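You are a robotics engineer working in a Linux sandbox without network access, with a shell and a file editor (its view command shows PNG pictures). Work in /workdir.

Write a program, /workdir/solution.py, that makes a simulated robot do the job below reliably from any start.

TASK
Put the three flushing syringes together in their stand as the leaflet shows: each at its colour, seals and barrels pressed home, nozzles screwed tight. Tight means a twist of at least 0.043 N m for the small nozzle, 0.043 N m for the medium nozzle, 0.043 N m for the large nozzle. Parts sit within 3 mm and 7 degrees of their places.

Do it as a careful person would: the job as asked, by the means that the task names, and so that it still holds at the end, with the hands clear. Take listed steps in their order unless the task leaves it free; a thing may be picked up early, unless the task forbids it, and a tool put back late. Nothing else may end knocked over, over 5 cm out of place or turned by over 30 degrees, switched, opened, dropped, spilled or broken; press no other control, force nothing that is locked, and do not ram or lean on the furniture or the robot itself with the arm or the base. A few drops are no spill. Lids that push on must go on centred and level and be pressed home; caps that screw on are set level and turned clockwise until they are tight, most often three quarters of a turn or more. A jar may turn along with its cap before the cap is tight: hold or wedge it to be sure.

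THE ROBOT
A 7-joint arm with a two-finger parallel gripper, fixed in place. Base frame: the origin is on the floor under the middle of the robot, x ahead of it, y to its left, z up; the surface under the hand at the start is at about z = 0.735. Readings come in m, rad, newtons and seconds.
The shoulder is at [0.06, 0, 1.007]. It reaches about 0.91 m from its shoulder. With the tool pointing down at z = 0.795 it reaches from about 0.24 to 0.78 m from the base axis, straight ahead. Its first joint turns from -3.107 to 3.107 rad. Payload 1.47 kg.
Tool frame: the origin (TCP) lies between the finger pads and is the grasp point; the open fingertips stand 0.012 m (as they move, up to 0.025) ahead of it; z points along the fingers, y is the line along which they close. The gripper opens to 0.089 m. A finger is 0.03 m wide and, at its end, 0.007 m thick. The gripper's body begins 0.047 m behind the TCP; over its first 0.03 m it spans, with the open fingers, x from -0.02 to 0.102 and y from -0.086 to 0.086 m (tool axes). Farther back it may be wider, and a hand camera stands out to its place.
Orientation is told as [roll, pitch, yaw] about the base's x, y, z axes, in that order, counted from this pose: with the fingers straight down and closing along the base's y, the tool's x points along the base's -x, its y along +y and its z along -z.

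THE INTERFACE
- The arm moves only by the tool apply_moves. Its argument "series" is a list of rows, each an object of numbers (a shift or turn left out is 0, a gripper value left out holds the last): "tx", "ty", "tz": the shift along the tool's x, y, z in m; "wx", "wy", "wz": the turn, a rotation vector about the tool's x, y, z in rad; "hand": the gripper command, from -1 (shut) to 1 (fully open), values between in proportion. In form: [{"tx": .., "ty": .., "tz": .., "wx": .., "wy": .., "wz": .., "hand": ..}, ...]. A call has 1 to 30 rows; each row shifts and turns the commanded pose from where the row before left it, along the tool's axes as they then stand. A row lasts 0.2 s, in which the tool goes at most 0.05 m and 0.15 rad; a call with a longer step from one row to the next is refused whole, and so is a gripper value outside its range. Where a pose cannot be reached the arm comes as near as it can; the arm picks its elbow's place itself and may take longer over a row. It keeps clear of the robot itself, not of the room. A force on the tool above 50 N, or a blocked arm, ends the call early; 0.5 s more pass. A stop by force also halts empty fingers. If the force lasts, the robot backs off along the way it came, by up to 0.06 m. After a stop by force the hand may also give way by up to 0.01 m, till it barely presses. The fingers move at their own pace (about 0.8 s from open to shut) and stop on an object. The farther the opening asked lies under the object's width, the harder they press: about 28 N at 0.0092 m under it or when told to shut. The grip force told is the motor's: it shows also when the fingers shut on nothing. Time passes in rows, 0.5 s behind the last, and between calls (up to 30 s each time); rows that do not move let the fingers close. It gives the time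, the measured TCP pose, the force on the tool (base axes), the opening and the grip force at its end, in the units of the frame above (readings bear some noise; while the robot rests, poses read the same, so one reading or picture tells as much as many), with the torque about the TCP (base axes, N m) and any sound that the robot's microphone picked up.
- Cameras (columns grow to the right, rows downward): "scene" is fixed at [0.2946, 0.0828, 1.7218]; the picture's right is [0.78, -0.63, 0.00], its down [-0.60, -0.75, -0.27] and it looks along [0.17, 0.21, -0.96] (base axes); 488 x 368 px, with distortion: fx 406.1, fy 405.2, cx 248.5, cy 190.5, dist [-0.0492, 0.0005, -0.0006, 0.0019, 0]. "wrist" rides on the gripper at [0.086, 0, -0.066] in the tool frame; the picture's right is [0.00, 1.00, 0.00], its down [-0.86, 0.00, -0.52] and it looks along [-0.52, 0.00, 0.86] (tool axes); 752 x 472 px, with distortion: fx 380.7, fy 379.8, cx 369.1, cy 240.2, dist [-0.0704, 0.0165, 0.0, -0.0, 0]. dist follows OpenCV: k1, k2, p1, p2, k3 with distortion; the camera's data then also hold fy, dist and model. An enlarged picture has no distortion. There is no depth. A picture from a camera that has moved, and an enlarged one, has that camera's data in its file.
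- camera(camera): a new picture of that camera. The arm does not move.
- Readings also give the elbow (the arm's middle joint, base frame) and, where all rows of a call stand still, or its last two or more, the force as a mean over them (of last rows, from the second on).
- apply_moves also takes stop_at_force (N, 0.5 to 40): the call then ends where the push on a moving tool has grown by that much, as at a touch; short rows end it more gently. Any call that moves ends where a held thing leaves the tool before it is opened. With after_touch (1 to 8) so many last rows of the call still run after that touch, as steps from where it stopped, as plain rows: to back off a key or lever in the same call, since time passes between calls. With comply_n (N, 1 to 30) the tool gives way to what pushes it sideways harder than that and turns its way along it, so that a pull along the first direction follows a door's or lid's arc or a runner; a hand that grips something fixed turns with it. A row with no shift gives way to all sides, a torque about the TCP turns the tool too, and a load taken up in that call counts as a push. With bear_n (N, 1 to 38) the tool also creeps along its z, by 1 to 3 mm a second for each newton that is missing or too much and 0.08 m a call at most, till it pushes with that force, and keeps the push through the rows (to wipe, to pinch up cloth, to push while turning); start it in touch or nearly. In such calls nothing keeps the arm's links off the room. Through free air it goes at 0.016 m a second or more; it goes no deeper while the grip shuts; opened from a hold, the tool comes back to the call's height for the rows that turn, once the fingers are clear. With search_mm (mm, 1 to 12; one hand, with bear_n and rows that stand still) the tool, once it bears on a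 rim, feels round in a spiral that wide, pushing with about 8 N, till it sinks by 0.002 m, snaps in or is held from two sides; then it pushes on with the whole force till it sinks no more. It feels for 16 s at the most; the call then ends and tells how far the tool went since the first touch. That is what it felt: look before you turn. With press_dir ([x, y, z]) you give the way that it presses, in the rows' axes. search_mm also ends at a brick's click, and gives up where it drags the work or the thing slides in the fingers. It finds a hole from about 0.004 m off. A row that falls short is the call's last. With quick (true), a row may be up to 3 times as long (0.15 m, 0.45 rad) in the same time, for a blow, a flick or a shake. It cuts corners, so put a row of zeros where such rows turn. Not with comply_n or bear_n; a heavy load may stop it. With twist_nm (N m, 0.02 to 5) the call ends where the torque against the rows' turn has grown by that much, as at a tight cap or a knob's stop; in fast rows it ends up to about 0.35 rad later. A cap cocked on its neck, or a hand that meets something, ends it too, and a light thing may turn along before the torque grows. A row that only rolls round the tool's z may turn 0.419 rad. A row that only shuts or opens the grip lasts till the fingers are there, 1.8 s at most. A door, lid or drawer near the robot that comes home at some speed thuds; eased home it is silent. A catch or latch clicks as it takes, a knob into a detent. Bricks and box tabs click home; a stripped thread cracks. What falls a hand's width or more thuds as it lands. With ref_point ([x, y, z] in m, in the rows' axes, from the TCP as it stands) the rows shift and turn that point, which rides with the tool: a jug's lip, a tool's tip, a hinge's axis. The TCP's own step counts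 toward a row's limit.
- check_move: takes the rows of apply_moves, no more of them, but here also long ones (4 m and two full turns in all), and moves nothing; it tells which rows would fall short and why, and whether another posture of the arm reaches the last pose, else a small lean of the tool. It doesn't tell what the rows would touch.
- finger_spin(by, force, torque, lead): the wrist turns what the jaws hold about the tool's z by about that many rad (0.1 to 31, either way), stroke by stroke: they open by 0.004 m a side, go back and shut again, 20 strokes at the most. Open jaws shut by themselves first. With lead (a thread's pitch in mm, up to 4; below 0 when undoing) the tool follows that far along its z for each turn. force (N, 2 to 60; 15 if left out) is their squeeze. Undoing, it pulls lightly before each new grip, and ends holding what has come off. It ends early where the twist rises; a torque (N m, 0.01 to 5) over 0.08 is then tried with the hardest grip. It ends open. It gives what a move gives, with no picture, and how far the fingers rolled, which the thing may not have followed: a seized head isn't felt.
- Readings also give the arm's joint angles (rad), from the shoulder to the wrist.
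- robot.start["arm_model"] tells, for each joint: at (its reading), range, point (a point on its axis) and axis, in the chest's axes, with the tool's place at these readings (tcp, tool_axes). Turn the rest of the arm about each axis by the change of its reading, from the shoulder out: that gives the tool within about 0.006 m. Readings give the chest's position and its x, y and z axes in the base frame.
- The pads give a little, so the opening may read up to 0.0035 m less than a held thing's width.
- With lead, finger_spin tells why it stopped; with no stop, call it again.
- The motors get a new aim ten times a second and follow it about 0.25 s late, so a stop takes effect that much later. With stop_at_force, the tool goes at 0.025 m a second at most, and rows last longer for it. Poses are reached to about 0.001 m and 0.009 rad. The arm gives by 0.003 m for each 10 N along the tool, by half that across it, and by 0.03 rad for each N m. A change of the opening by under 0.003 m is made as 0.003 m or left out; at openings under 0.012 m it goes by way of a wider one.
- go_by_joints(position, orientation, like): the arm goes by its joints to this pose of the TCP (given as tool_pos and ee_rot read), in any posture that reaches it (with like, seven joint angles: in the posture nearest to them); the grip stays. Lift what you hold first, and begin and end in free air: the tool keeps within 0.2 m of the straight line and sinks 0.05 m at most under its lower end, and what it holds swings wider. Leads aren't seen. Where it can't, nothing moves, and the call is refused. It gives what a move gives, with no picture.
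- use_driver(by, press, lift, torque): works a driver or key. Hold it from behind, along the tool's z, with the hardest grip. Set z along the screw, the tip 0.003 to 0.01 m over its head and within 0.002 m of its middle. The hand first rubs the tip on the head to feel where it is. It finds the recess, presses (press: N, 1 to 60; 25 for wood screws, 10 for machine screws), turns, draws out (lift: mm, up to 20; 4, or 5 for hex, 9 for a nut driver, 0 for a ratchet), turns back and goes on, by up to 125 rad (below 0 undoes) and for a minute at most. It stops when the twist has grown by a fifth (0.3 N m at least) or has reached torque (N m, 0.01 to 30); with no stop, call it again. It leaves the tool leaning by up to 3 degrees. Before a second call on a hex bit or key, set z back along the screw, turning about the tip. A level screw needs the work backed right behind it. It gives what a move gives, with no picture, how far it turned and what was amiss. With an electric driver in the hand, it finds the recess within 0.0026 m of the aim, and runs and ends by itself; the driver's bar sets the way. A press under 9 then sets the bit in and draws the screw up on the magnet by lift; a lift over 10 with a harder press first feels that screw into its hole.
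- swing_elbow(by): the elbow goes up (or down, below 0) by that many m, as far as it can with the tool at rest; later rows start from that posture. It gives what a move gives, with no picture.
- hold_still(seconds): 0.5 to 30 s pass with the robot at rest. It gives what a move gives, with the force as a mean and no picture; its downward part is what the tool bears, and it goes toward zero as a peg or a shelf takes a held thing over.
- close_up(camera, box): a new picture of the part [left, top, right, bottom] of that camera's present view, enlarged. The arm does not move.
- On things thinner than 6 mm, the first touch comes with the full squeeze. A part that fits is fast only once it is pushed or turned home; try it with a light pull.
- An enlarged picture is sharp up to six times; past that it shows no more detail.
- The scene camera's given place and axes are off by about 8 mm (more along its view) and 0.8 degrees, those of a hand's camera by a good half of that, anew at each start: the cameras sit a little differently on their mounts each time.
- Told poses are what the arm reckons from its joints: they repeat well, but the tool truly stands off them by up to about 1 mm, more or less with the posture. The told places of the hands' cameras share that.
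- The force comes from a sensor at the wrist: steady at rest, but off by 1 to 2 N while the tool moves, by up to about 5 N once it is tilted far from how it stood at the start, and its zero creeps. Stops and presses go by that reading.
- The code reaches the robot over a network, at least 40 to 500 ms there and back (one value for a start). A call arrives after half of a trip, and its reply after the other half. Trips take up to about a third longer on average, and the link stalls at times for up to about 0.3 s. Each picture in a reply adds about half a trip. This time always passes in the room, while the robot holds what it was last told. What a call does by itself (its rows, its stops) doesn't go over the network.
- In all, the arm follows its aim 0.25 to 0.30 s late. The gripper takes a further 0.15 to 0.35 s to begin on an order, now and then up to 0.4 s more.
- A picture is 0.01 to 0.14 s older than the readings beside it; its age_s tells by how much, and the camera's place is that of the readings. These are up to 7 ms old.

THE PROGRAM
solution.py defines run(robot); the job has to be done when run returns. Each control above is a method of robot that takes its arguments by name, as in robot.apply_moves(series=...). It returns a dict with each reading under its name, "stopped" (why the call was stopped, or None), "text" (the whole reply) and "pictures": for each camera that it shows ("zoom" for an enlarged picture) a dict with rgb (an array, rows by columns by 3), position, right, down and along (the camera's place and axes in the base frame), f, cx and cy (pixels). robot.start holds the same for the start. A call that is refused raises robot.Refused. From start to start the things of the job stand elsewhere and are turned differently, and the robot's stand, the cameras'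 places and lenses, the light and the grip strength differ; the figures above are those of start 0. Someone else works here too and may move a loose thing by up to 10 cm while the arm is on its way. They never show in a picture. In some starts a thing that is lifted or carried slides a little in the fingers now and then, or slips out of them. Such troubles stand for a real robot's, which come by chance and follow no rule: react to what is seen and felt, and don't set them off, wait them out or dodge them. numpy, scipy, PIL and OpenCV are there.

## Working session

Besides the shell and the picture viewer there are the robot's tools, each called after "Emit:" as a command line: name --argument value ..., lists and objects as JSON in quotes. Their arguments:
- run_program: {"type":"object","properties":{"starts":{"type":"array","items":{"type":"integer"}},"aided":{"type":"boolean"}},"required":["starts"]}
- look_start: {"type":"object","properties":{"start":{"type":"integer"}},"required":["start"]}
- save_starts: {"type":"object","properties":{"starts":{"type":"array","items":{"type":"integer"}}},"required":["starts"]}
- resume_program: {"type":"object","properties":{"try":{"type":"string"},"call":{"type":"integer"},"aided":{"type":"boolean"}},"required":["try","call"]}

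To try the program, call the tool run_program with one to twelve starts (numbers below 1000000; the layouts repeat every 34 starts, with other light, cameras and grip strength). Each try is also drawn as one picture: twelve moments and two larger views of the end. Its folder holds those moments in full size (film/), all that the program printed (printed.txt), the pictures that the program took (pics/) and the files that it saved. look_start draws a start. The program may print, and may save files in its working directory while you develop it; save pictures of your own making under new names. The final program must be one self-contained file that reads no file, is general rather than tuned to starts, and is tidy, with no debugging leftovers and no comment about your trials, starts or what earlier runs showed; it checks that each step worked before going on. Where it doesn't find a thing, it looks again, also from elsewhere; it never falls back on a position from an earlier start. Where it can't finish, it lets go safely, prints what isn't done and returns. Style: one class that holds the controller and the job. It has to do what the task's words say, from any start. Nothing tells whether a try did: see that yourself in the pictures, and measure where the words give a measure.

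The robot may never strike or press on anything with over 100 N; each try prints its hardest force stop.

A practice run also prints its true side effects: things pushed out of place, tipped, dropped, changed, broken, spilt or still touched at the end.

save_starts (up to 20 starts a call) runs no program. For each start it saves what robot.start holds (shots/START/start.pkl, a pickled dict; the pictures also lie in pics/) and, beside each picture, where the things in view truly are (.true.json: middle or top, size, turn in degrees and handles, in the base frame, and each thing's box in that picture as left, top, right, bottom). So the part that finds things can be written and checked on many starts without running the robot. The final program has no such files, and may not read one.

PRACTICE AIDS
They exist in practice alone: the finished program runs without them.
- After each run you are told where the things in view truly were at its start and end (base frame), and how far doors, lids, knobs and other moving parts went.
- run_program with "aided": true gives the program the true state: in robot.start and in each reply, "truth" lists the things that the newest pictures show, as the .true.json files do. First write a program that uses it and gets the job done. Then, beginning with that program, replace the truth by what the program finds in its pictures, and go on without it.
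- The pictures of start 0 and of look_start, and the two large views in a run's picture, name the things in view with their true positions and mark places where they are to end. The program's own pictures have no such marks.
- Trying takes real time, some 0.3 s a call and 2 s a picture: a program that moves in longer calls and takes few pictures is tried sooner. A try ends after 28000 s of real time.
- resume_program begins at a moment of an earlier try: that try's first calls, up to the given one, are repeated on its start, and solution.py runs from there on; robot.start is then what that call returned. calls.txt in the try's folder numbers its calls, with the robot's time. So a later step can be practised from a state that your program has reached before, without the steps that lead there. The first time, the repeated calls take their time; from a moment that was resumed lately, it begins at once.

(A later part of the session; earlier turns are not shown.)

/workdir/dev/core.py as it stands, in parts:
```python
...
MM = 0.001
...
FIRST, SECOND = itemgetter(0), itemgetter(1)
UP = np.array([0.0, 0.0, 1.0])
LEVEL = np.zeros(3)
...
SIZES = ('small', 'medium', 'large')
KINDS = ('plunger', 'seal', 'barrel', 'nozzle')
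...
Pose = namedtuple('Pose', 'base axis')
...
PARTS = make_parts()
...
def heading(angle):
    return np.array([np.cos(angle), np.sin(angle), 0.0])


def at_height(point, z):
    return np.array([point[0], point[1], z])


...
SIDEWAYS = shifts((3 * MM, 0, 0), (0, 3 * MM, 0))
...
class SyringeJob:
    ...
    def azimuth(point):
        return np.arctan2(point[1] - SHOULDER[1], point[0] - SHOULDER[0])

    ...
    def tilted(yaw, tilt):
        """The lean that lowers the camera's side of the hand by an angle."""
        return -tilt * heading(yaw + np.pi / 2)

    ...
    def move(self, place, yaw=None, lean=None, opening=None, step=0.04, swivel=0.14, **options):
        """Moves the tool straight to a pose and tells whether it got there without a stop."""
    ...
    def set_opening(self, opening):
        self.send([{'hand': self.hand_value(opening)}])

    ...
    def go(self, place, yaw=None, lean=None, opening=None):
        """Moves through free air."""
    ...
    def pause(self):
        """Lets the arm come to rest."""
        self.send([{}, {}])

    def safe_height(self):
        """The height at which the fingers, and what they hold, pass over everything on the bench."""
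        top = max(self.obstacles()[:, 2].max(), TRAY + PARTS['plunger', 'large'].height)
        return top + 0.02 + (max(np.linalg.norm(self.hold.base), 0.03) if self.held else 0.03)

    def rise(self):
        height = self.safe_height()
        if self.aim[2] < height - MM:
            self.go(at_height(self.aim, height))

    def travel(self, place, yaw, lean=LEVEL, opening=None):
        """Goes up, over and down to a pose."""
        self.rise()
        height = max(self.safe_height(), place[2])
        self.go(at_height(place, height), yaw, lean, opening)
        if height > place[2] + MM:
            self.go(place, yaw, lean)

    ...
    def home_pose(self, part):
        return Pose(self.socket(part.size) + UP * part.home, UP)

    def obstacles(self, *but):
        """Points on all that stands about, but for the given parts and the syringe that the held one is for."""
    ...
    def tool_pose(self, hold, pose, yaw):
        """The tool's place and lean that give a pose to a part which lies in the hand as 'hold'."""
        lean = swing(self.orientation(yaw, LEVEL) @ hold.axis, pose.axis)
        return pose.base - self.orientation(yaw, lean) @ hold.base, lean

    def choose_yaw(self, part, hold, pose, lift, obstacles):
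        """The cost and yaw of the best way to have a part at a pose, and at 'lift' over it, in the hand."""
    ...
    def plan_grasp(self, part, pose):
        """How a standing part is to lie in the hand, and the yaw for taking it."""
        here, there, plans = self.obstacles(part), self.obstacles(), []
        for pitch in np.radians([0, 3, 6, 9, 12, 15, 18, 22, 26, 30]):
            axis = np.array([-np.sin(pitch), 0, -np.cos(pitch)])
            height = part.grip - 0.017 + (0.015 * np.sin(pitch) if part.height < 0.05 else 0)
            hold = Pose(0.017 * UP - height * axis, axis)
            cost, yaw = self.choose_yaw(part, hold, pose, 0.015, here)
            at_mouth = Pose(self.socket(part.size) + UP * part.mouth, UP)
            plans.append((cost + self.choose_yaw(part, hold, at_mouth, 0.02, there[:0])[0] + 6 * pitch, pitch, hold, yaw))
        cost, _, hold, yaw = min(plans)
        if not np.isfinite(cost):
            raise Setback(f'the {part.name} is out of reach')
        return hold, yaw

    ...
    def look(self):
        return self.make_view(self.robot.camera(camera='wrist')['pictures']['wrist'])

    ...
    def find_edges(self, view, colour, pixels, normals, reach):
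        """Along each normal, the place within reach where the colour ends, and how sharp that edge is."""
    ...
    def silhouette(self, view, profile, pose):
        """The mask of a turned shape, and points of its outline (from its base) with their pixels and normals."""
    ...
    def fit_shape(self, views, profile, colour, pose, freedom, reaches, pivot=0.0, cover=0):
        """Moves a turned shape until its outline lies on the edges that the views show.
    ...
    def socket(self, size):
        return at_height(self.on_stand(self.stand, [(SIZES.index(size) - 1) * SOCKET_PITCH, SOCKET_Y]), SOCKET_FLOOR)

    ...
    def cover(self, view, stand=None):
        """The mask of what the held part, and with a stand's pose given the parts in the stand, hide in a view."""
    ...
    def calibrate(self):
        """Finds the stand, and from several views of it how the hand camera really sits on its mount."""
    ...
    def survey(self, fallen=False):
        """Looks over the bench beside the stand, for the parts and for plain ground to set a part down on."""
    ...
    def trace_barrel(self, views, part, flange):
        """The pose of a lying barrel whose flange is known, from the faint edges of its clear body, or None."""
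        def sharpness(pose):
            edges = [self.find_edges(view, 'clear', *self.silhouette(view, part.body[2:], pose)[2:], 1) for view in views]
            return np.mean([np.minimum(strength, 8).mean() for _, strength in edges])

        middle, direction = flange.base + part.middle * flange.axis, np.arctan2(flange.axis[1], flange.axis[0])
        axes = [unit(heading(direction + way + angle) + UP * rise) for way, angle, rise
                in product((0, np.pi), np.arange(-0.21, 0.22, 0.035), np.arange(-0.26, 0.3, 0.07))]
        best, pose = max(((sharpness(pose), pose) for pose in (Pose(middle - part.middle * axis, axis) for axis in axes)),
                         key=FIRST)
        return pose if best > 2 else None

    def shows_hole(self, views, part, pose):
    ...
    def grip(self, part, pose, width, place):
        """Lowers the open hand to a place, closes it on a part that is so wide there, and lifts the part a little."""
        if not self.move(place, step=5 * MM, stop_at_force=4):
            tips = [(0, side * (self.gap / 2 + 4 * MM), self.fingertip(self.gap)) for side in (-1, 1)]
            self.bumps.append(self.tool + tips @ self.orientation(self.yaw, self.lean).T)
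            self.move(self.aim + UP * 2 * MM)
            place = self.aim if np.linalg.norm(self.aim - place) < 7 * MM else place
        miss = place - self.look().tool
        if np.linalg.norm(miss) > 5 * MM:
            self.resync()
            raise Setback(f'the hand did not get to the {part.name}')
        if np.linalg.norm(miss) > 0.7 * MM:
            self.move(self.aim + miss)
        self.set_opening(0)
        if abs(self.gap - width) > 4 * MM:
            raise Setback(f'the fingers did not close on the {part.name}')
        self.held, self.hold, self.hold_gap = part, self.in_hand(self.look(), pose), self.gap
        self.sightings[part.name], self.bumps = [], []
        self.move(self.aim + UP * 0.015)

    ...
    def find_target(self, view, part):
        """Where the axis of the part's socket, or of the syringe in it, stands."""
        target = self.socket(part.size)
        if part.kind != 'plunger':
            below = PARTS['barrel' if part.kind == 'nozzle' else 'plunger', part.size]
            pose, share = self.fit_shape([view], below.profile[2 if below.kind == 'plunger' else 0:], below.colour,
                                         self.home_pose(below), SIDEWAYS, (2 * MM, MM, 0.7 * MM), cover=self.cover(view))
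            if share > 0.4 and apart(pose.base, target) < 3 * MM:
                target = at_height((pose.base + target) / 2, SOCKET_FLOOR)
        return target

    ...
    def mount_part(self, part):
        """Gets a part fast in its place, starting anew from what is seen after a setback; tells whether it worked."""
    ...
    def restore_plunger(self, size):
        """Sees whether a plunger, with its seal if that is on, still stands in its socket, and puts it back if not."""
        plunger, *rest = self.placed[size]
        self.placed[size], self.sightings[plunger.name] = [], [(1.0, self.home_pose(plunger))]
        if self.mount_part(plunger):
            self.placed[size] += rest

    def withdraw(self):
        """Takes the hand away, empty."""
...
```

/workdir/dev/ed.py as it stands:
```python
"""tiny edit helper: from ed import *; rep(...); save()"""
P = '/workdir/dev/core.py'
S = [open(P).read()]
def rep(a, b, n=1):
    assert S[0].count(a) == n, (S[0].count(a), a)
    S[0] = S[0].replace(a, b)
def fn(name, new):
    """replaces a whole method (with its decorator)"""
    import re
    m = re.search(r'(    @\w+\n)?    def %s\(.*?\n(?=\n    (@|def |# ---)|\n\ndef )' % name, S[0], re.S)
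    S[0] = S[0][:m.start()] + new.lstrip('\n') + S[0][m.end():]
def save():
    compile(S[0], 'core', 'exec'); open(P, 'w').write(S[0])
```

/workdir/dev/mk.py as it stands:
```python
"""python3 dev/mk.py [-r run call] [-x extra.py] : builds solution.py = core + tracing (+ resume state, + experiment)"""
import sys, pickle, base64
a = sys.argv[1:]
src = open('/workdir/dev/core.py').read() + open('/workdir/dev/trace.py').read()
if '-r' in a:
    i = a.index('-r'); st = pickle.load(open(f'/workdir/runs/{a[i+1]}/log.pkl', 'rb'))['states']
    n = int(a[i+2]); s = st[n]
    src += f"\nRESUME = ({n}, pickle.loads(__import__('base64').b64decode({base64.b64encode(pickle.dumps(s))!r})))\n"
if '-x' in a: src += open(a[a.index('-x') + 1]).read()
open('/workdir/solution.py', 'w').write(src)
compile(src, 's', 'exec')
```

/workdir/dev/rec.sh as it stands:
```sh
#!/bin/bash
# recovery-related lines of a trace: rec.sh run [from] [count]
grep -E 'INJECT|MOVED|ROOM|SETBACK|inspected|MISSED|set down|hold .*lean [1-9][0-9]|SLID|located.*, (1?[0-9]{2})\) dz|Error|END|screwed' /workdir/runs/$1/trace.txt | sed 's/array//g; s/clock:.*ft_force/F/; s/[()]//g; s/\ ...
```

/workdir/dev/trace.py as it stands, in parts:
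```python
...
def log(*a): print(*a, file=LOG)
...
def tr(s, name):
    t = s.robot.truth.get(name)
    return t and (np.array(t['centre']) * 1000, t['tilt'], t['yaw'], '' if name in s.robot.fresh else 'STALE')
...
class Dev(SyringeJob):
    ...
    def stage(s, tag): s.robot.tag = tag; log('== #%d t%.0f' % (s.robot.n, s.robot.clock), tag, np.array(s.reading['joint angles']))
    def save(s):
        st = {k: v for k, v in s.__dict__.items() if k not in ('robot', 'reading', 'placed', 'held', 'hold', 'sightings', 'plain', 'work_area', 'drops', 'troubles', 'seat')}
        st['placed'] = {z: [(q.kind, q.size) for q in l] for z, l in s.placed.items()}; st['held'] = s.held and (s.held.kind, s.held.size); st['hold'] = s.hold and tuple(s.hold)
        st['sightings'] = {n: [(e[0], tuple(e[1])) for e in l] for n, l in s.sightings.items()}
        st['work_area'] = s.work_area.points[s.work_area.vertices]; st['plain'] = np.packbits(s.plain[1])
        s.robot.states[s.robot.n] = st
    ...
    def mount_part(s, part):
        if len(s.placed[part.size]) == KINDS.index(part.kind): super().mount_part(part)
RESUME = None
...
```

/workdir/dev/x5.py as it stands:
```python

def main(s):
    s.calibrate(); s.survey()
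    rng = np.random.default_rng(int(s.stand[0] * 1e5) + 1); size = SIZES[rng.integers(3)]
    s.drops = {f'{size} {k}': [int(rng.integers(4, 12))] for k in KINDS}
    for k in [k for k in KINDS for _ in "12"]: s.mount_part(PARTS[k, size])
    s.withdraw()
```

```bash
cd /workdir/dev && python3 - <<'E'
from ed import *
rep("        if abs(self.gap - width) > 4 * MM:\n", "        if not -4.5 * MM < self.gap - width < 3 * MM:\n")
rep("""            at_mouth = Pose(self.socket(part.size) + UP * part.mouth, UP)
            plans.append((cost + self.choose_yaw(part, hold, at_mouth, 0.02, there[:0])[0] + 6 * pitch, pitch, hold, yaw))
""", """            cost += self.choose_yaw(part, hold, at_mouth, 0.02, obstacles[:0])[0]
            plans.append((cost + 6 * pitch, pitch, hold, yaw))
""")
rep("""        here, there, plans = self.obstacles(part), self.obstacles(), []
""", """        obstacles, at_mouth, plans = self.obstacles(part), Pose(self.socket(part.size) + UP * part.mouth, UP), []
""")
rep("cost, yaw = self.choose_yaw(part, hold, pose, 0.015, here)", "cost, yaw = self.choose_yaw(part, hold, pose, 0.015, obstacles)")
rep("""            edges = [self.find_edges(view, 'clear', *self.silhouette(view, part.body[2:], pose)[2:], 1) for view in views]
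            return np.mean([np.minimum(strength, 8).mean() for _, strength in edges])
""", """            outlines = [(view, 'clear', *self.silhouette(view, part.body[2:], pose)[2:]) for view in views]
            return np.mean([np.minimum(self.find_edges(*outline, reach=1)[1], 8).mean() for outline in outlines])
""")
rep("""        best, pose = max(((sharpness(pose), pose) for pose in (Pose(middle - part.middle * axis, axis) for axis in axes)),
                         key=FIRST)
        return pose if best > 2 else None
""", """        pose = max((Pose(middle - part.middle * axis, axis) for axis in axes), key=sharpness)
        return pose if sharpness(pose) > 2 else None
""")
rep("""            pose, share = self.fit_shape([view], below.profile[2 if below.kind == 'plunger' else 0:], below.colour,
                                         self.home_pose(below), SIDEWAYS, (2 * MM, MM, 0.7 * MM), cover=self.cover(view))
""", """            profile = below.profile[2 if below.kind == 'plunger' else 0:]
            pose, share = self.fit_shape([view], profile, below.colour, self.home_pose(below), SIDEWAYS,
                                         (2 * MM, MM, 0.7 * MM), cover=self.cover(view))
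""")
save()
E
awk 'length > 120 {print FILENAME": "FNR": "length}' core.py
sed -i 's/== KINDS.index(part.kind): super().mount_part(part)/== KINDS.index(part.kind): return super().mount_part(part)\n        return True/' trace.py; grep -n -A3 "def mount_part" trace.py
cat > x8.py <<'E'

def main(s):
    """a whole job for one size, with the plunger+seal knocked out of its socket before the barrel comes"""
    s.calibrate(); s.survey()
    rng = np.random.default_rng(int(s.stand[0] * 1e5) + 1); size = SIZES[rng.integers(3)]
    for k in KINDS[:2]: s.mount_part(PARTS[k, size])
    p = PARTS['plunger', size]; pose = s.home_pose(p)
    s.stage('sabotage')
    hold, yaw = s.plan_grasp(p, pose); place, lean = s.tool_pose(hold, pose, yaw)
    s.travel(at_height(place, s.safe_height()), yaw, lean, p.width + 0.02)
    s.go(place, yaw, lean); s.set_opening(0); log('gap', s.gap, p.width)
    s.move(s.aim + UP * 0.03); s.move(s.aim - heading(s.azimuth(s.aim)) * 0.08); s.move(s.aim, lean=s.tilted(s.yaw, 0.3)); s.set_opening(0.07); s.pause(); s.rise(); s.go(s.aim, lean=LEVEL)
    s.look(); log('INJECTED knock', tr(s, p.name))
    for kind, z in product(KINDS[2:], (size,) * 2):
        due = len(s.placed[z]) == KINDS.index(kind)
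        if due and not s.mount_part(PARTS[kind, z]) and kind in ('seal', 'barrel'): log('RESTORE'); s.restore_plunger(z)
    s.withdraw()
E
cd .. && python3 dev/mk.py -x dev/x5.py
```

```text
103:    def mount_part(s, part):
104-        if len(s.placed[part.size]) == KINDS.index(part.kind): return super().mount_part(part)
105-        return True
106-RESUME = None
```

Emit:
run_program --starts '[5,48,49,51,52,53,68,69]' --aided true

```text
start 5: the program ran to its end; ended at 661 s after 465 calls; force stops 0; side effects: none; picture: runs/030_start5/film.png
truly, at the start (base frame, m): syringe stand middle [0.545, 0.378, 0.745], turned -107.0 degrees; small plunger middle [0.332, 0.544, 0.789], turned -41.0 degrees; medium plunger middle [0.282, 0.488, 0.795], turned -41.0 degrees; large plunger middle [0.381, 0.6, 0.801], turned -41.0 degrees; small seal middle [0.441, 0.547, 0.745], turned -41.0 degrees; small barrel middle [0.694, 0.081, 0.788], turned -30.0 degrees; small nozzle middle [0.664, 0.185, 0.758], turned -30.0 degrees; medium seal middle [0.392, 0.491, 0.745], turned -41.0 degrees; medium barrel middle [0.769, 0.211, 0.793], turned -30.0 degrees; medium nozzle middle [0.627, 0.119, 0.758], turned -30.0 degrees; large seal middle [0.342, 0.435, 0.745], turned -41.0 degrees; large barrel middle [0.732, 0.146, 0.8], turned -30.0 degrees; large nozzle middle [0.701, 0.25, 0.758], turned -30.0 degrees; barrel tray middle [0.699, 0.165, 0.739], turned -30.0 degrees
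truly, at the end (base frame, m): syringe stand middle [0.545, 0.378, 0.745], turned -107.0 degrees; small plunger middle [0.332, 0.544, 0.789], turned -42.0 degrees; medium plunger middle [0.282, 0.488, 0.795], turned -42.0 degrees; large plunger middle [0.527, 0.294, 0.805], turned 66.0 degrees; small seal middle [0.441, 0.547, 0.745], turned -42.0 degrees; small barrel middle [0.694, 0.081, 0.788], turned -30.0 degrees; small nozzle middle [0.664, 0.184, 0.758], turned -30.0 degrees; medium seal middle [0.391, 0.491, 0.745], turned -42.0 degrees; medium barrel middle [0.769, 0.211, 0.793], turned -30.0 degrees; medium nozzle middle [0.627, 0.119, 0.758], turned -30.0 degrees; large seal middle [0.527, 0.294, 0.868], turned -117.0 degrees; large barrel middle [0.527, 0.294, 0.827], turned 32.0 degrees; large nozzle middle [0.527, 0.294, 0.898], turned -31.0 degrees; plunger tray middle [0.361, 0.518, 0.739], turned -42.0 degrees; barrel tray middle [0.699, 0.165, 0.739], turned -30.0 degrees
Setback: the large plunger slipped out of the fingers.
Setback: the large seal slipped out of the fingers.
Setback: the large barrel slipped out of the fingers.
Setback: the large nozzle slipped out of the fingers.

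start 48: the program ran to its end; ended at 603 s after 430 calls; force stops 0; side effects: none; picture: runs/030_start48/film.png
truly, at the start (base frame, m): syringe stand middle [0.455, 0.344, 0.745], turned 111.0 degrees; small plunger middle [0.185, 0.495, 0.789], turned -50.0 degrees; medium plunger middle [0.127, 0.446, 0.795], turned -50.0 degrees; large plunger middle [0.242, 0.543, 0.801], turned -50.0 degrees; small seal middle [0.293, 0.482, 0.745], turned -50.0 degrees; small barrel middle [0.609, 0.05, 0.788], turned -69.0 degrees; small nozzle middle [0.651, 0.149, 0.758], turned -69.0 degrees; medium barrel middle [0.749, 0.104, 0.793], turned -69.0 degrees; medium nozzle middle [0.581, 0.122, 0.758], turned -69.0 degrees; large seal middle [0.179, 0.385, 0.745], turned -50.0 degrees; large barrel middle [0.679, 0.077, 0.8], turned -69.0 degrees; large nozzle middle [0.721, 0.176, 0.758], turned -69.0 degrees; plunger tray middle [0.21, 0.464, 0.739], turned -50.0 degrees
truly, at the end (base frame, m): syringe stand middle [0.455, 0.344, 0.745], turned 111.0 degrees; small plunger middle [0.476, 0.262, 0.793], turned 140.0 degrees; medium plunger middle [0.127, 0.446, 0.795], turned -50.0 degrees; large plunger middle [0.242, 0.543, 0.801], turned -50.0 degrees; small seal middle [0.476, 0.262, 0.844], turned -129.0 degrees; small barrel middle [0.476, 0.262, 0.815], turned -47.0 degrees; small nozzle middle [0.477, 0.262, 0.873], turned -152.0 degrees; medium seal middle [0.236, 0.434, 0.745], turned -50.0 degrees; medium barrel middle [0.749, 0.104, 0.793], turned -69.0 degrees; medium nozzle middle [0.581, 0.122, 0.758], turned -69.0 degrees; large seal middle [0.179, 0.385, 0.745], turned -50.0 degrees; large barrel middle [0.679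, 0.077, 0.8], turned -69.0 degrees; large nozzle middle [0.721, 0.176, 0.758], turned -69.0 degrees; barrel tray middle [0.665, 0.112, 0.739], turned -69.0 degrees; plunger tray middle [0.21, 0.464, 0.739], turned -50.0 degrees
Setback: the small plunger slipped out of the fingers.
Setback: the small seal slipped out of the fingers.
Setback: the small barrel slipped out of the fingers.
Setback: the small nozzle slipped out of the fingers.

start 49: the program ran to its end; ended at 1147 s after 570 calls; force stops 0; side effects: syr barrel on the floor; picture: runs/030_start49/film.png
truly, at the start (base frame, m): syringe stand middle [0.443, 0.289, 0.745], turned -120.0 degrees; small plunger middle [0.262, 0.496, 0.789], turned -42.0 degrees; medium plunger middle [0.212, 0.441, 0.795], turned -42.0 degrees; large plunger middle [0.312, 0.552, 0.801], turned -42.0 degrees; small seal middle [0.372, 0.498, 0.745], turned -42.0 degrees; small barrel middle [0.661, -0.04, 0.788], turned -28.0 degrees; small nozzle middle [0.628, 0.062, 0.758], turned -28.0 degrees; medium seal middle [0.322, 0.443, 0.745], turned -42.0 degrees; medium barrel middle [0.732, 0.092, 0.793], turned -28.0 degrees; medium nozzle middle [0.593, -0.004, 0.758], turned -28.0 degrees; large seal middle [0.271, 0.387, 0.745], turned -42.0 degrees; large barrel middle [0.697, 0.026, 0.8], turned -28.0 degrees; large nozzle middle [0.663, 0.129, 0.758], turned -28.0 degrees; plunger tray middle [0.292, 0.47, 0.739], turned -42.0 degrees; hand wheel middle [0.052, 0.67, 0.748], turned -45.0 degrees; ram spindle middle [0.145, 0.753, 0.768], turned -45.0 degrees
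truly, at the end (base frame, m): syringe stand middle [0.443, 0.289, 0.745], turned -120.0 degrees; small plunger middle [0.262, 0.496, 0.789], turned -42.0 degrees; medium plunger middle [0.212, 0.441, 0.795], turned -42.0 degrees; large plunger middle [0.408, 0.212, 0.805], turned -78.0 degrees; small seal middle [0.372, 0.498, 0.745], turned -42.0 degrees; small barrel middle [0.661, -0.04, 0.788], turned -28.0 degrees; small nozzle middle [0.628, 0.062, 0.758], turned -28.0 degrees; medium seal middle [0.322, 0.443, 0.745], turned -42.0 degrees; medium barrel middle [0.732, 0.092, 0.793], turned -28.0 degrees; medium nozzle middle [0.593, -0.004, 0.758], turned -28.0 degrees; large seal middle [0.408, 0.212, 0.868], turned 8.0 degrees; large barrel middle [0.404, 0.086, 0.019], turned 152.0 degrees; large nozzle middle [0.663, 0.129, 0.758], turned -28.0 degrees; needle cup middle [0.004, 0.601, 0.752], turned -45.0 degrees; plunger tray middle [0.292, 0.47, 0.739], turned -42.0 degrees; line eye middle [-0.039, 0.64, 0.754], turned -45.0 degrees
Setback: the large plunger slipped out of the fingers.
Setback: the large seal slipped out of the fingers.
Setback: the large barrel slipped out of the fingers.
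Setback: the large barrel is nowhere to be seen.
Setback: the fingers did not close on the large barrel.
Setback: the fingers did not close on the large barrel.
Setback: the hand did not get to the large barrel.
Setback: the fingers did not close on the large barrel.
Setback: the fingers did not close on the large barrel.
Setback: the hand did not get to the large barrel.
Setback: the fingers did not close on the large barrel.
Setback: the hand did not get to the large barrel.
Setback: the fingers did not close on the large barrel.

start 51: the program ran to its end; ended at 531 s after 255 calls; force stops 0; side effects: none; picture: runs/030_start51/film.png
truly, at the start (base frame, m): syringe stand middle [0.44, 0.357, 0.745], turned 65.0 degrees; small plunger middle [0.202, 0.607, 0.789], turned -52.0 degrees; medium plunger middle [0.143, 0.561, 0.795], turned -52.0 degrees; large plunger middle [0.261, 0.654, 0.801], turned -52.0 degrees; small seal middle [0.31, 0.591, 0.745], turned -52.0 degrees; small barrel middle [0.577, 0.017, 0.788], turned -41.0 degrees; small nozzle middle [0.568, 0.125, 0.758], turned -41.0 degrees; medium seal middle [0.251, 0.544, 0.745], turned -52.0 degrees; medium barrel middle [0.676, 0.13, 0.793], turned -41.0 degrees; medium nozzle middle [0.518, 0.068, 0.758], turned -41.0 degrees; large seal middle [0.193, 0.498, 0.745], turned -52.0 degrees; large barrel middle [0.626, 0.073, 0.8], turned -41.0 degrees; large nozzle middle [0.617, 0.181, 0.758], turned -41.0 degrees; barrel tray middle [0.598, 0.098, 0.739], turned -41.0 degrees; suture pack middle [0.796, -0.222, 0.755], turned -41.0 degrees
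truly, at the end (base frame, m): syringe stand middle [0.44, 0.357, 0.745], turned 65.0 degrees; small plunger middle [0.202, 0.609, 0.789], turned -52.0 degrees; medium plunger middle [0.383, 0.39, 0.748], turned 132.0 degrees; large plunger middle [0.261, 0.656, 0.801], turned -52.0 degrees; small seal middle [0.311, 0.593, 0.745], turned -52.0 degrees; small barrel middle [0.577, 0.017, 0.788], turned -41.0 degrees; small nozzle middle [0.568, 0.125, 0.758], turned -41.0 degrees; medium seal middle [0.252, 0.547, 0.745], turned -52.0 degrees; medium barrel middle [0.676, 0.13, 0.793], turned -41.0 degrees; medium nozzle middle [0.518, 0.068, 0.758], turned -41.0 degrees; large seal middle [0.192, 0.5, 0.745], turned -54.0 degrees; large barrel middle [0.626, 0.073, 0.8], turned -41.0 degrees; large nozzle middle [0.617, 0.181, 0.758], turned -41.0 degrees; plunger tray middle [0.227, 0.578, 0.739], turned -52.0 degrees
Setback: the medium plunger slipped out of the fingers.
Setback: the medium plunger slipped out of the fingers.
Setback: the hand did not get to the medium plunger.
Setback: the hand did not get to the medium plunger.
Setback: the hand did not get to the medium plunger.
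Setback: the hand did not get to the medium plunger.
Setback: the hand did not get to the medium plunger.
Setback: the hand did not get to the medium plunger.

start 52: the program ran to its end; ended at 964 s after 569 calls; force stops 0; side effects: none; picture: runs/030_start52/film.png
truly, at the start (base frame, m): syringe stand middle [0.372, 0.408, 0.745], turned -122.0 degrees; small plunger middle [0.242, 0.655, 0.789], turned -48.0 degrees; medium plunger middle [0.187, 0.605, 0.795], turned -48.0 degrees; large plunger middle [0.298, 0.706, 0.801], turned -48.0 degrees; small seal middle [0.351, 0.647, 0.745], turned -48.0 degrees; small barrel middle [0.529, 0.219, 0.788], turned -61.0 degrees; small nozzle middle [0.556, 0.323, 0.758], turned -61.0 degrees; medium seal middle [0.296, 0.596, 0.745], turned -48.0 degrees; medium barrel middle [0.659, 0.292, 0.793], turned -61.0 degrees; medium nozzle middle [0.49, 0.287, 0.758], turned -61.0 degrees; large seal middle [0.241, 0.546, 0.745], turned -48.0 degrees; large barrel middle [0.594, 0.255, 0.8], turned -61.0 degrees; large nozzle middle [0.621, 0.36, 0.758], turned -61.0 degrees; barrel tray middle [0.575, 0.288, 0.739], turned -61.0 degrees
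truly, at the end (base frame, m): syringe stand middle [0.372, 0.408, 0.745], turned -122.0 degrees; small plunger middle [0.242, 0.655, 0.789], turned -48.0 degrees; large plunger middle [0.298, 0.706, 0.801], turned -48.0 degrees; small seal middle [0.351, 0.647, 0.745], turned -48.0 degrees; small barrel middle [0.515, 0.42, 0.784], turned -44.0 degrees; small nozzle middle [0.556, 0.323, 0.758], turned -61.0 degrees; medium seal middle [0.378, 0.403, 0.855], turned -109.0 degrees; medium barrel middle [0.378, 0.403, 0.82], turned -160.0 degrees; medium nozzle middle [0.378, 0.403, 0.885], turned 59.0 degrees; large seal middle [0.241, 0.546, 0.745], turned -48.0 degrees; large barrel middle [0.594, 0.255, 0.8], turned -61.0 degrees; large nozzle middle [0.65, 0.391, 0.749], turned -19.0 degrees; barrel tray middle [0.575, 0.289, 0.739], turned -61.0 degrees
Setback: the medium plunger slipped out of the fingers.
Setback: the medium seal slipped out of the fingers.
Setback: the medium barrel slipped out of the fingers.
Setback: the medium nozzle slipped out of the fingers.

start 53: the program ran to its end; ended at 1043 s after 661 calls; force stops 0; side effects: none; picture: runs/030_start53/film.png
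truly, at the start (base frame, m): syringe stand middle [0.488, 0.401, 0.745], turned 83.0 degrees; small plunger middle [0.24, 0.593, 0.789], turned -11.0 degrees; medium plunger middle [0.225, 0.519, 0.795], turned -11.0 degrees; large plunger middle [0.254, 0.666, 0.801], turned -11.0 degrees; small seal middle [0.333, 0.65, 0.745], turned -11.0 degrees; small barrel middle [0.633, 0.108, 0.788], turned -50.0 degrees; small nozzle middle [0.64, 0.216, 0.758], turned -50.0 degrees; medium seal middle [0.318, 0.577, 0.745], turned -11.0 degrees; medium barrel middle [0.748, 0.204, 0.793], turned -50.0 degrees; medium nozzle middle [0.583, 0.167, 0.758], turned -50.0 degrees; large seal middle [0.303, 0.503, 0.745], turned -11.0 degrees; large barrel middle [0.691, 0.156, 0.8], turned -50.0 degrees; large nozzle middle [0.698, 0.264, 0.758], turned -50.0 degrees; barrel tray middle [0.666, 0.185, 0.739], turned -50.0 degrees; suture pack middle [0.866, -0.152, 0.755], turned -41.0 degrees
truly, at the end (base frame, m): syringe stand middle [0.488, 0.401, 0.745], turned 83.0 degrees; small plunger middle [0.24, 0.593, 0.789], turned -11.0 degrees; large plunger middle [0.254, 0.666, 0.801], turned -11.0 degrees; small seal middle [0.333, 0.65, 0.745], turned -11.0 degrees; small barrel middle [0.657, 0.106, 0.788], turned -43.0 degrees; small nozzle middle [0.654, 0.211, 0.758], turned -37.0 degrees; medium seal middle [0.479, 0.401, 0.855], turned -139.0 degrees; medium barrel middle [0.479, 0.401, 0.82], turned -172.0 degrees; medium nozzle middle [0.479, 0.401, 0.885], turned 98.0 degrees; large seal middle [0.303, 0.503, 0.745], turned -11.0 degrees; large barrel middle [0.708, 0.162, 0.8], turned -39.0 degrees
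Setback: the medium plunger slipped out of the fingers.
Setback: the fingers did not close on the medium seal.
Setback: the medium seal slipped out of the fingers.
Setback: the medium barrel slipped out of the fingers.
Setback: the medium nozzle slipped out of the fingers.

start 68: the program ran to its end; ended at 683 s after 470 calls; force stops 0; side effects: none; picture: runs/030_start68/film.png
truly, at the start (base frame, m): syringe stand middle [0.441, 0.338, 0.745], turned -158.0 degrees; small plunger middle [0.303, 0.555, 0.789], turned -41.0 degrees; medium plunger middle [0.254, 0.498, 0.795], turned -41.0 degrees; large plunger middle [0.352, 0.612, 0.801], turned -41.0 degrees; small seal middle [0.412, 0.559, 0.745], turned -41.0 degrees; small barrel middle [0.6, 0.075, 0.788], turned -49.0 degrees; small nozzle middle [0.606, 0.183, 0.758], turned -49.0 degrees; medium seal middle [0.363, 0.503, 0.745], turned -41.0 degrees; medium barrel middle [0.714, 0.173, 0.793], turned -49.0 degrees; medium nozzle middle [0.549, 0.135, 0.758], turned -49.0 degrees; large seal middle [0.315, 0.446, 0.745], turned -41.0 degrees; large barrel middle [0.657, 0.124, 0.8], turned -49.0 degrees; large nozzle middle [0.663, 0.232, 0.758], turned -49.0 degrees; plunger tray middle [0.333, 0.529, 0.739], turned -41.0 degrees
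truly, at the end (base frame, m): syringe stand middle [0.441, 0.338, 0.745], turned -158.0 degrees; small plunger middle [0.522, 0.362, 0.793], turned 147.0 degrees; medium plunger middle [0.254, 0.498, 0.795], turned -41.0 degrees; large plunger middle [0.352, 0.612, 0.801], turned -41.0 degrees; small seal middle [0.522, 0.362, 0.844], turned -104.0 degrees; small barrel middle [0.522, 0.362, 0.815], turned 58.0 degrees; small nozzle middle [0.522, 0.362, 0.873], turned -17.0 degrees; medium seal middle [0.363, 0.503, 0.745], turned -41.0 degrees; medium barrel middle [0.714, 0.173, 0.793], turned -49.0 degrees; medium nozzle middle [0.549, 0.135, 0.758], turned -49.0 degrees; large seal middle [0.315, 0.446, 0.745], turned -41.0 degrees; large barrel middle [0.657, 0.124, 0.8], turned -49.0 degrees; large nozzle middle [0.663, 0.232, 0.758], turned -49.0 degrees; barrel tray middle [0.632, 0.153, 0.739], turned -49.0 degrees; plunger tray middle [0.333, 0.529, 0.739], turned -41.0 degrees
Setback: the small plunger slipped out of the fingers.
Setback: the small seal slipped out of the fingers.
Setback: the small barrel slipped out of the fingers.
Setback: the small nozzle slipped out of the fingers.

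start 69: the program ran to its end; ended at 886 s after 500 calls; force stops 3, the hardest at 79 N; side effects: none; picture: runs/030_start69/film.png
truly, at the start (base frame, m): syringe stand middle [0.479, 0.263, 0.745], turned 114.0 degrees; small plunger middle [0.212, 0.446, 0.789], turned -22.0 degrees; medium plunger middle [0.184, 0.376, 0.795], turned -22.0 degrees; large plunger middle [0.24, 0.515, 0.801], turned -22.0 degrees; small seal middle [0.314, 0.486, 0.745], turned -22.0 degrees; small barrel middle [0.642, 0.007, 0.788], turned -40.0 degrees; small nozzle middle [0.63, 0.114, 0.758], turned -40.0 degrees; medium seal middle [0.286, 0.416, 0.745], turned -22.0 degrees; medium barrel middle [0.738, 0.122, 0.793], turned -40.0 degrees; medium nozzle middle [0.582, 0.057, 0.758], turned -40.0 degrees; large seal middle [0.258, 0.346, 0.745], turned -22.0 degrees; large barrel middle [0.69, 0.064, 0.8], turned -40.0 degrees; large nozzle middle [0.678, 0.172, 0.758], turned -40.0 degrees; barrel tray middle [0.661, 0.089, 0.739], turned -40.0 degrees
truly, at the end (base frame, m): syringe stand middle [0.48, 0.261, 0.745], turned 115.0 degrees; small plunger middle [0.352, 0.414, 0.749], turned -28.0 degrees; medium plunger middle [0.183, 0.376, 0.795], turned -21.0 degrees; small seal middle [0.375, 0.459, 0.747], turned 134.0 degrees; small barrel middle [0.363, 0.433, 0.749], turned -26.0 degrees; small nozzle middle [0.391, 0.49, 0.745], turned 62.0 degrees; medium seal middle [0.284, 0.417, 0.745], turned -21.0 degrees; medium barrel middle [0.738, 0.122, 0.793], turned -40.0 degrees; medium nozzle middle [0.582, 0.057, 0.758], turned -40.0 degrees; large seal middle [0.258, 0.347, 0.745], turned -21.0 degrees; large barrel middle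 [0.69, 0.064, 0.8], turned -40.0 degrees; large nozzle middle [0.678, 0.172, 0.758], turned -40.0 degrees; plunger tray middle [0.247, 0.431, 0.739], turned -21.0 degrees
Setback: the small plunger slipped out of the fingers.
Setback: the small seal slipped out of the fingers.
Setback: the small barrel slipped out of the fingers.
Setback: the arm was stopped: injected.
Setback: the arm was stopped: stopped in row 3: the force on the tool passed its limit at 79 N (the readings are from after the stop); the commanded pose is now the measured one.
Setback: the arm was stopped: stopped in row 3: the force on the tool passed its limit at 59 N (the readings are from after the stop); the commanded pose is now the measured one.
Setback: the small nozzle slipped out of the fingers.
Setback: the fingers did not close on the small nozzle.
Setback: the fingers did not close on the small nozzle.
Setback: the fingers did not close on the small nozzle.
Setback: the fingers did not close on the small nozzle.
Setback: the fingers did not close on the small nozzle.
Setback: the fingers did not close on the small nozzle.
```

```bash
cd /workdir; for r in 51 69; do echo "--- $r"; dev/rec.sh 030_start$r 1 45 190; done
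```

```text
--- 51
INJECTED drop thud None
SETBACK the medium plunger slipped out of the fingers 40 F: [0.4, -0.1, -0.5] mean force: [0.23, -0.2, -0.49] f None injected
 inspected [258.89, 471.99, 748.55], 92 -> [257.74, 471.05, 750.32], 90 [256, 470, 750.], 90, -120.0, ''
 located [257.74, 471.05, 750.32], 90 dz 11.4 [256, 470, 750.], 90, -120.0, ''
 set down tilt 0 at [355.44 417.46 771.83] rel yaw -2.89 cpu 1.2
 was set down [363, 438, 748.], 93, -26.0, ''
 inspected [365.74, 439.87, 750.4 ], 90 -> [365. , 438.43, 748.34], 93 [363, 438, 748.], 93, -26.0, ''
 located [365. , 438.43, 748.34], 93 dz 12.5 [363, 438, 748.], 93, -26.0, ''
 hold [40.79 0. 83.51] [-0.62 -0. -0.79] gap 0.0145 rel yaw -2.88 lean 55 [ 1.15 0.32 -0.26 2.46 2.62 0.64 -2.83]
 set down tilt 38 at [512.46 256.06 829.66] rel yaw -0.52 cpu 0.9
SETBACK the medium plunger slipped out of the fingers 95 F: [0.5, 0.0, 0.0] ft_torque: [-0.01, 0.04, 0.08] fing None stopped in row 4: the held thing left the tool; the commanded pose is now
 inspected [386.43, 391.19, 746.84], 94 -> [384.71, 390.26, 748.27], 93 [383, 390, 748.], 93, 132.0, ''
 located [384.71, 390.26, 748.27], 93 dz 12.4 [383, 390, 748.], 93, 132.0, ''
SETBACK the hand did not get to the medium plunger 120 F: [0.3, 0.2, -0.3] ft_torque: [-0.05, 0.05, 0.01] fing None None
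 inspected [386.05, 391.5 , 747.34], 93 -> [384.75, 390.31, 747.96], 93 [383, 390, 748.], 93, 132.0, ''
 located [384.75, 390.31, 747.96], 93 dz 12.1 [383, 390, 748.], 93, 132.0, ''
SETBACK the hand did not get to the medium plunger 146 F: [0.4, -0.1, -0.2] ft_torque: [0.01, 0.05, 0.01] fin None None
 inspected [385.86, 390.68, 747.5 ], 94 -> [384.7 , 390.63, 748.77], 93 [383, 390, 748.], 93, 132.0, ''
 located [384.7 , 390.63, 748.77], 93 dz 12.9 [383, 390, 748.], 93, 132.0, ''
SETBACK the hand did not get to the medium plunger 172 F: [0.5, -0.1, -0.3] ft_torque: [0.01, 0.07, 0.01] fi None None
 inspected [386.55, 391.22, 746.67], 94 -> [384.75, 390.72, 748.05], 93 [383, 390, 748.], 93, 132.0, ''
 located [384.75, 390.72, 748.05], 93 dz 12.0 [383, 390, 748.], 93, 132.0, ''
 MAKE ROOM False 23.6
SETBACK the hand did not get to the medium plunger 198 F: [0.5, -0.1, -0.1] ft_torque: [0.01, 0.07, 0.01] fin None None
 inspected [386.21, 391.09, 747. ], 94 -> [384.56, 390.42, 748.17], 93 [383, 390, 748.], 93, 132.0, ''
 located [384.56, 390.42, 748.17], 93 dz 12.3 [383, 390, 748.], 93, 132.0, ''
 MAKE ROOM False 23.6
SETBACK the hand did not get to the medium plunger 224 F: [0.5, -0.1, -0.3] ft_torque: [0.01, 0.06, 0.01] fin None None
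 inspected [386.22, 391.11, 746.73], 94 -> [384.62, 390.4 , 748.6 ], 93 [383, 390, 748.], 93, 132.0, ''
 located [384.62, 390.4 , 748.6 ], 93 dz 12.9 [383, 390, 748.], 93, 132.0, ''
 MAKE ROOM False 23.5
SETBACK the hand did not get to the medium plunger 250 F: [0.4, -0.5, -0.1] ft_torque: [0.06, 0.05, 0.01] fi None None
END t 530.9 cpu 162.70808652800002
--- 69
INJECTED drop thud None
SETBACK the small plunger slipped out of the fingers 41 F: [0.1, 0.0, 0.0] mean force: [-0.05, 0.0, -0.3] ft_tor None injected
 inspected [393.87, 268.45, 741.28], 93 -> [391.22, 270.03, 745.15], 93 [389, 271, 746.], 94, 48.0, ''
 located [391.22, 270.03, 745.15], 93 dz 9.2 [389, 271, 746.], 94, 48.0, ''
 set down tilt 0 at [380.47 450.28 765.84] rel yaw -5.71 cpu 1.0
 was set down [378, 439, 746.], 94, 3.0, ''
 inspected [381.27, 438.67, 745.15], 93 -> [380.56, 438.51, 744.95], 93 [378, 439, 746.], 94, 3.0, ''
 located [380.56, 438.51, 744.95], 93 dz 9.0 [378, 439, 746.], 94, 3.0, ''
 hold [35.08 0. 78.43] [-0.62 -0. -0.78] gap 0.0121 rel yaw -2.52 lean 55 [-0.04 0.55 0.79 2.29 1.99 0.41 -2.89]
 set down tilt 38 at [372.67 423.47 822.08] rel yaw -0.52 cpu 0.9
 was set down [389, 430, 785.], 0, 57.0, ''
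 inspected [393.43, 430.42, 788.95], 0 -> [391.19, 428.84, 785.35], 0 [389, 430, 785.], 0, 57.0, ''
INJECTED drop thud None
SETBACK the small seal slipped out of the fingers 166 F: [-0.8, -0.1, 0.5] mean force: [-0.9, 0.02, 0.79] ft None injected
 inspected [334.28, 452.92, 745.25], 0 -> [333.69, 452.94, 745.03], 0 [331, 454, 745.], 0, 17.0, ''
INJECTED drop None None
SETBACK the small barrel slipped out of the fingers 258 F: [-1.3, -0.1, 0.8] mean force: [-1.21, -0.2, 1.0] ft None injected
 inspected [506.01, 183.1 , 822.36], 0 -> [505.57, 182.96, 822.86], 0 [505, 183, 823.], 3, -7.0, ''
INJECTED drop None None
SETBACK the arm was stopped: injected 320 F: [-0.9, 0.3, 0.9] mean force: [-0.77, 0.02, 0.94] ft_t None injected
 set down tilt 0 at [404.04 412.33 767.55] rel yaw -5.70 cpu 1.0
SETBACK while freeing the arm was stopped: stopped in row 3: the force on the tool passed its limit at 79 N the readings are from after the stop; the commanded pose is now the measured one
 set down tilt 0 at [404.04 412.33 767.55] rel yaw -5.70 cpu 1.0
SETBACK while freeing the arm was stopped: stopped in row 3: the force on the tool passed its limit at 59 N the readings are from after the stop; the commanded pose is now the measured one
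 set down tilt 0 at [404.04 412.33 767.55] rel yaw -5.70 cpu 1.0
SETBACK while freeing the small nozzle slipped out of the fingers
 inspected [394.73, 492.41, 742.42], 98 -> [392.96, 491.48, 745.39], 96 [391, 492, 745.], 93, 63.0, ''
 located [392.96, 491.48, 745.39], 96 dz 8.6 [391, 492, 745.], 93, 63.0, ''
SETBACK the fingers did not close on the small nozzle 360 F: [-1.6, 0.7, 1.6] mean force: [-1.06, 0.38, 1.53] ft_t None None
 inspected [394.24, 492.62, 741.85], 99 -> [391.94, 491.53, 745.86], 97 [390, 492, 745.], 93, 64.0, ''
 located [391.94, 491.53, 745.86], 97 dz 9.2 [390, 492, 745.], 93, 64.0, ''
SETBACK the fingers did not close on the small nozzle 387 F: [-0.7, 0.1, 1.0] mean force: [-0.92, 0.13, 0.93] ft_to None None
 inspected [393.83, 492.89, 742.03], 98 -> [391.86, 491.53, 745.06], 96 [389, 492, 745.], 93, 64.0, ''
 located [391.86, 491.53, 745.06], 96 dz 8.3 [389, 492, 745.], 93, 64.0, ''
SETBACK the fingers did not close on the small nozzle 414 F: [-1.3, 1.0, 0.7] mean force: [-1.11, 0.79, 0.63] f None None
 inspected [395.14, 492.27, 741.34], 100 -> [392.57, 490.66, 745.67], 96 [390, 492, 745.], 93, 63.0, ''
 located [392.57, 490.66, 745.67], 96 dz 9.0 [390, 492, 745.], 93, 63.0, ''
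SETBACK the fingers did not close on the small nozzle 441 F: [-0.7, 0.2, 0.4] mean force: [-0.95, 0.27, 0.33] ft_ None None
 inspected [395.46, 492.46, 740.72], 100 -> [392.38, 490.42, 745.54], 96 [390, 491, 745.], 93, 63.0, ''
 located [392.38, 490.42, 745.54], 96 dz 8.9 [390, 491, 745.], 93, 63.0, ''
SETBACK the fingers did not close on the small nozzle 468 F: [-0.8, -0.1, 0.5] mean force: [-0.84, 0.08, 0.58] f None None
 inspected [394.59, 490.57, 742.05], 100 -> [392.96, 489.75, 745.02], 96 [390, 491, 745.], 93, 62.0, ''
 located [392.96, 489.75, 745.02], 96 dz 8.2 [390, 491, 745.], 93, 62.0, ''
SETBACK the fingers did not close on the small nozzle 495 F: [-0.6, 0.2, 0.9] mean force: [-0.8, 0.1, 0.74] ft_tor None None
END t 886.2 cpu 152.450947775
```

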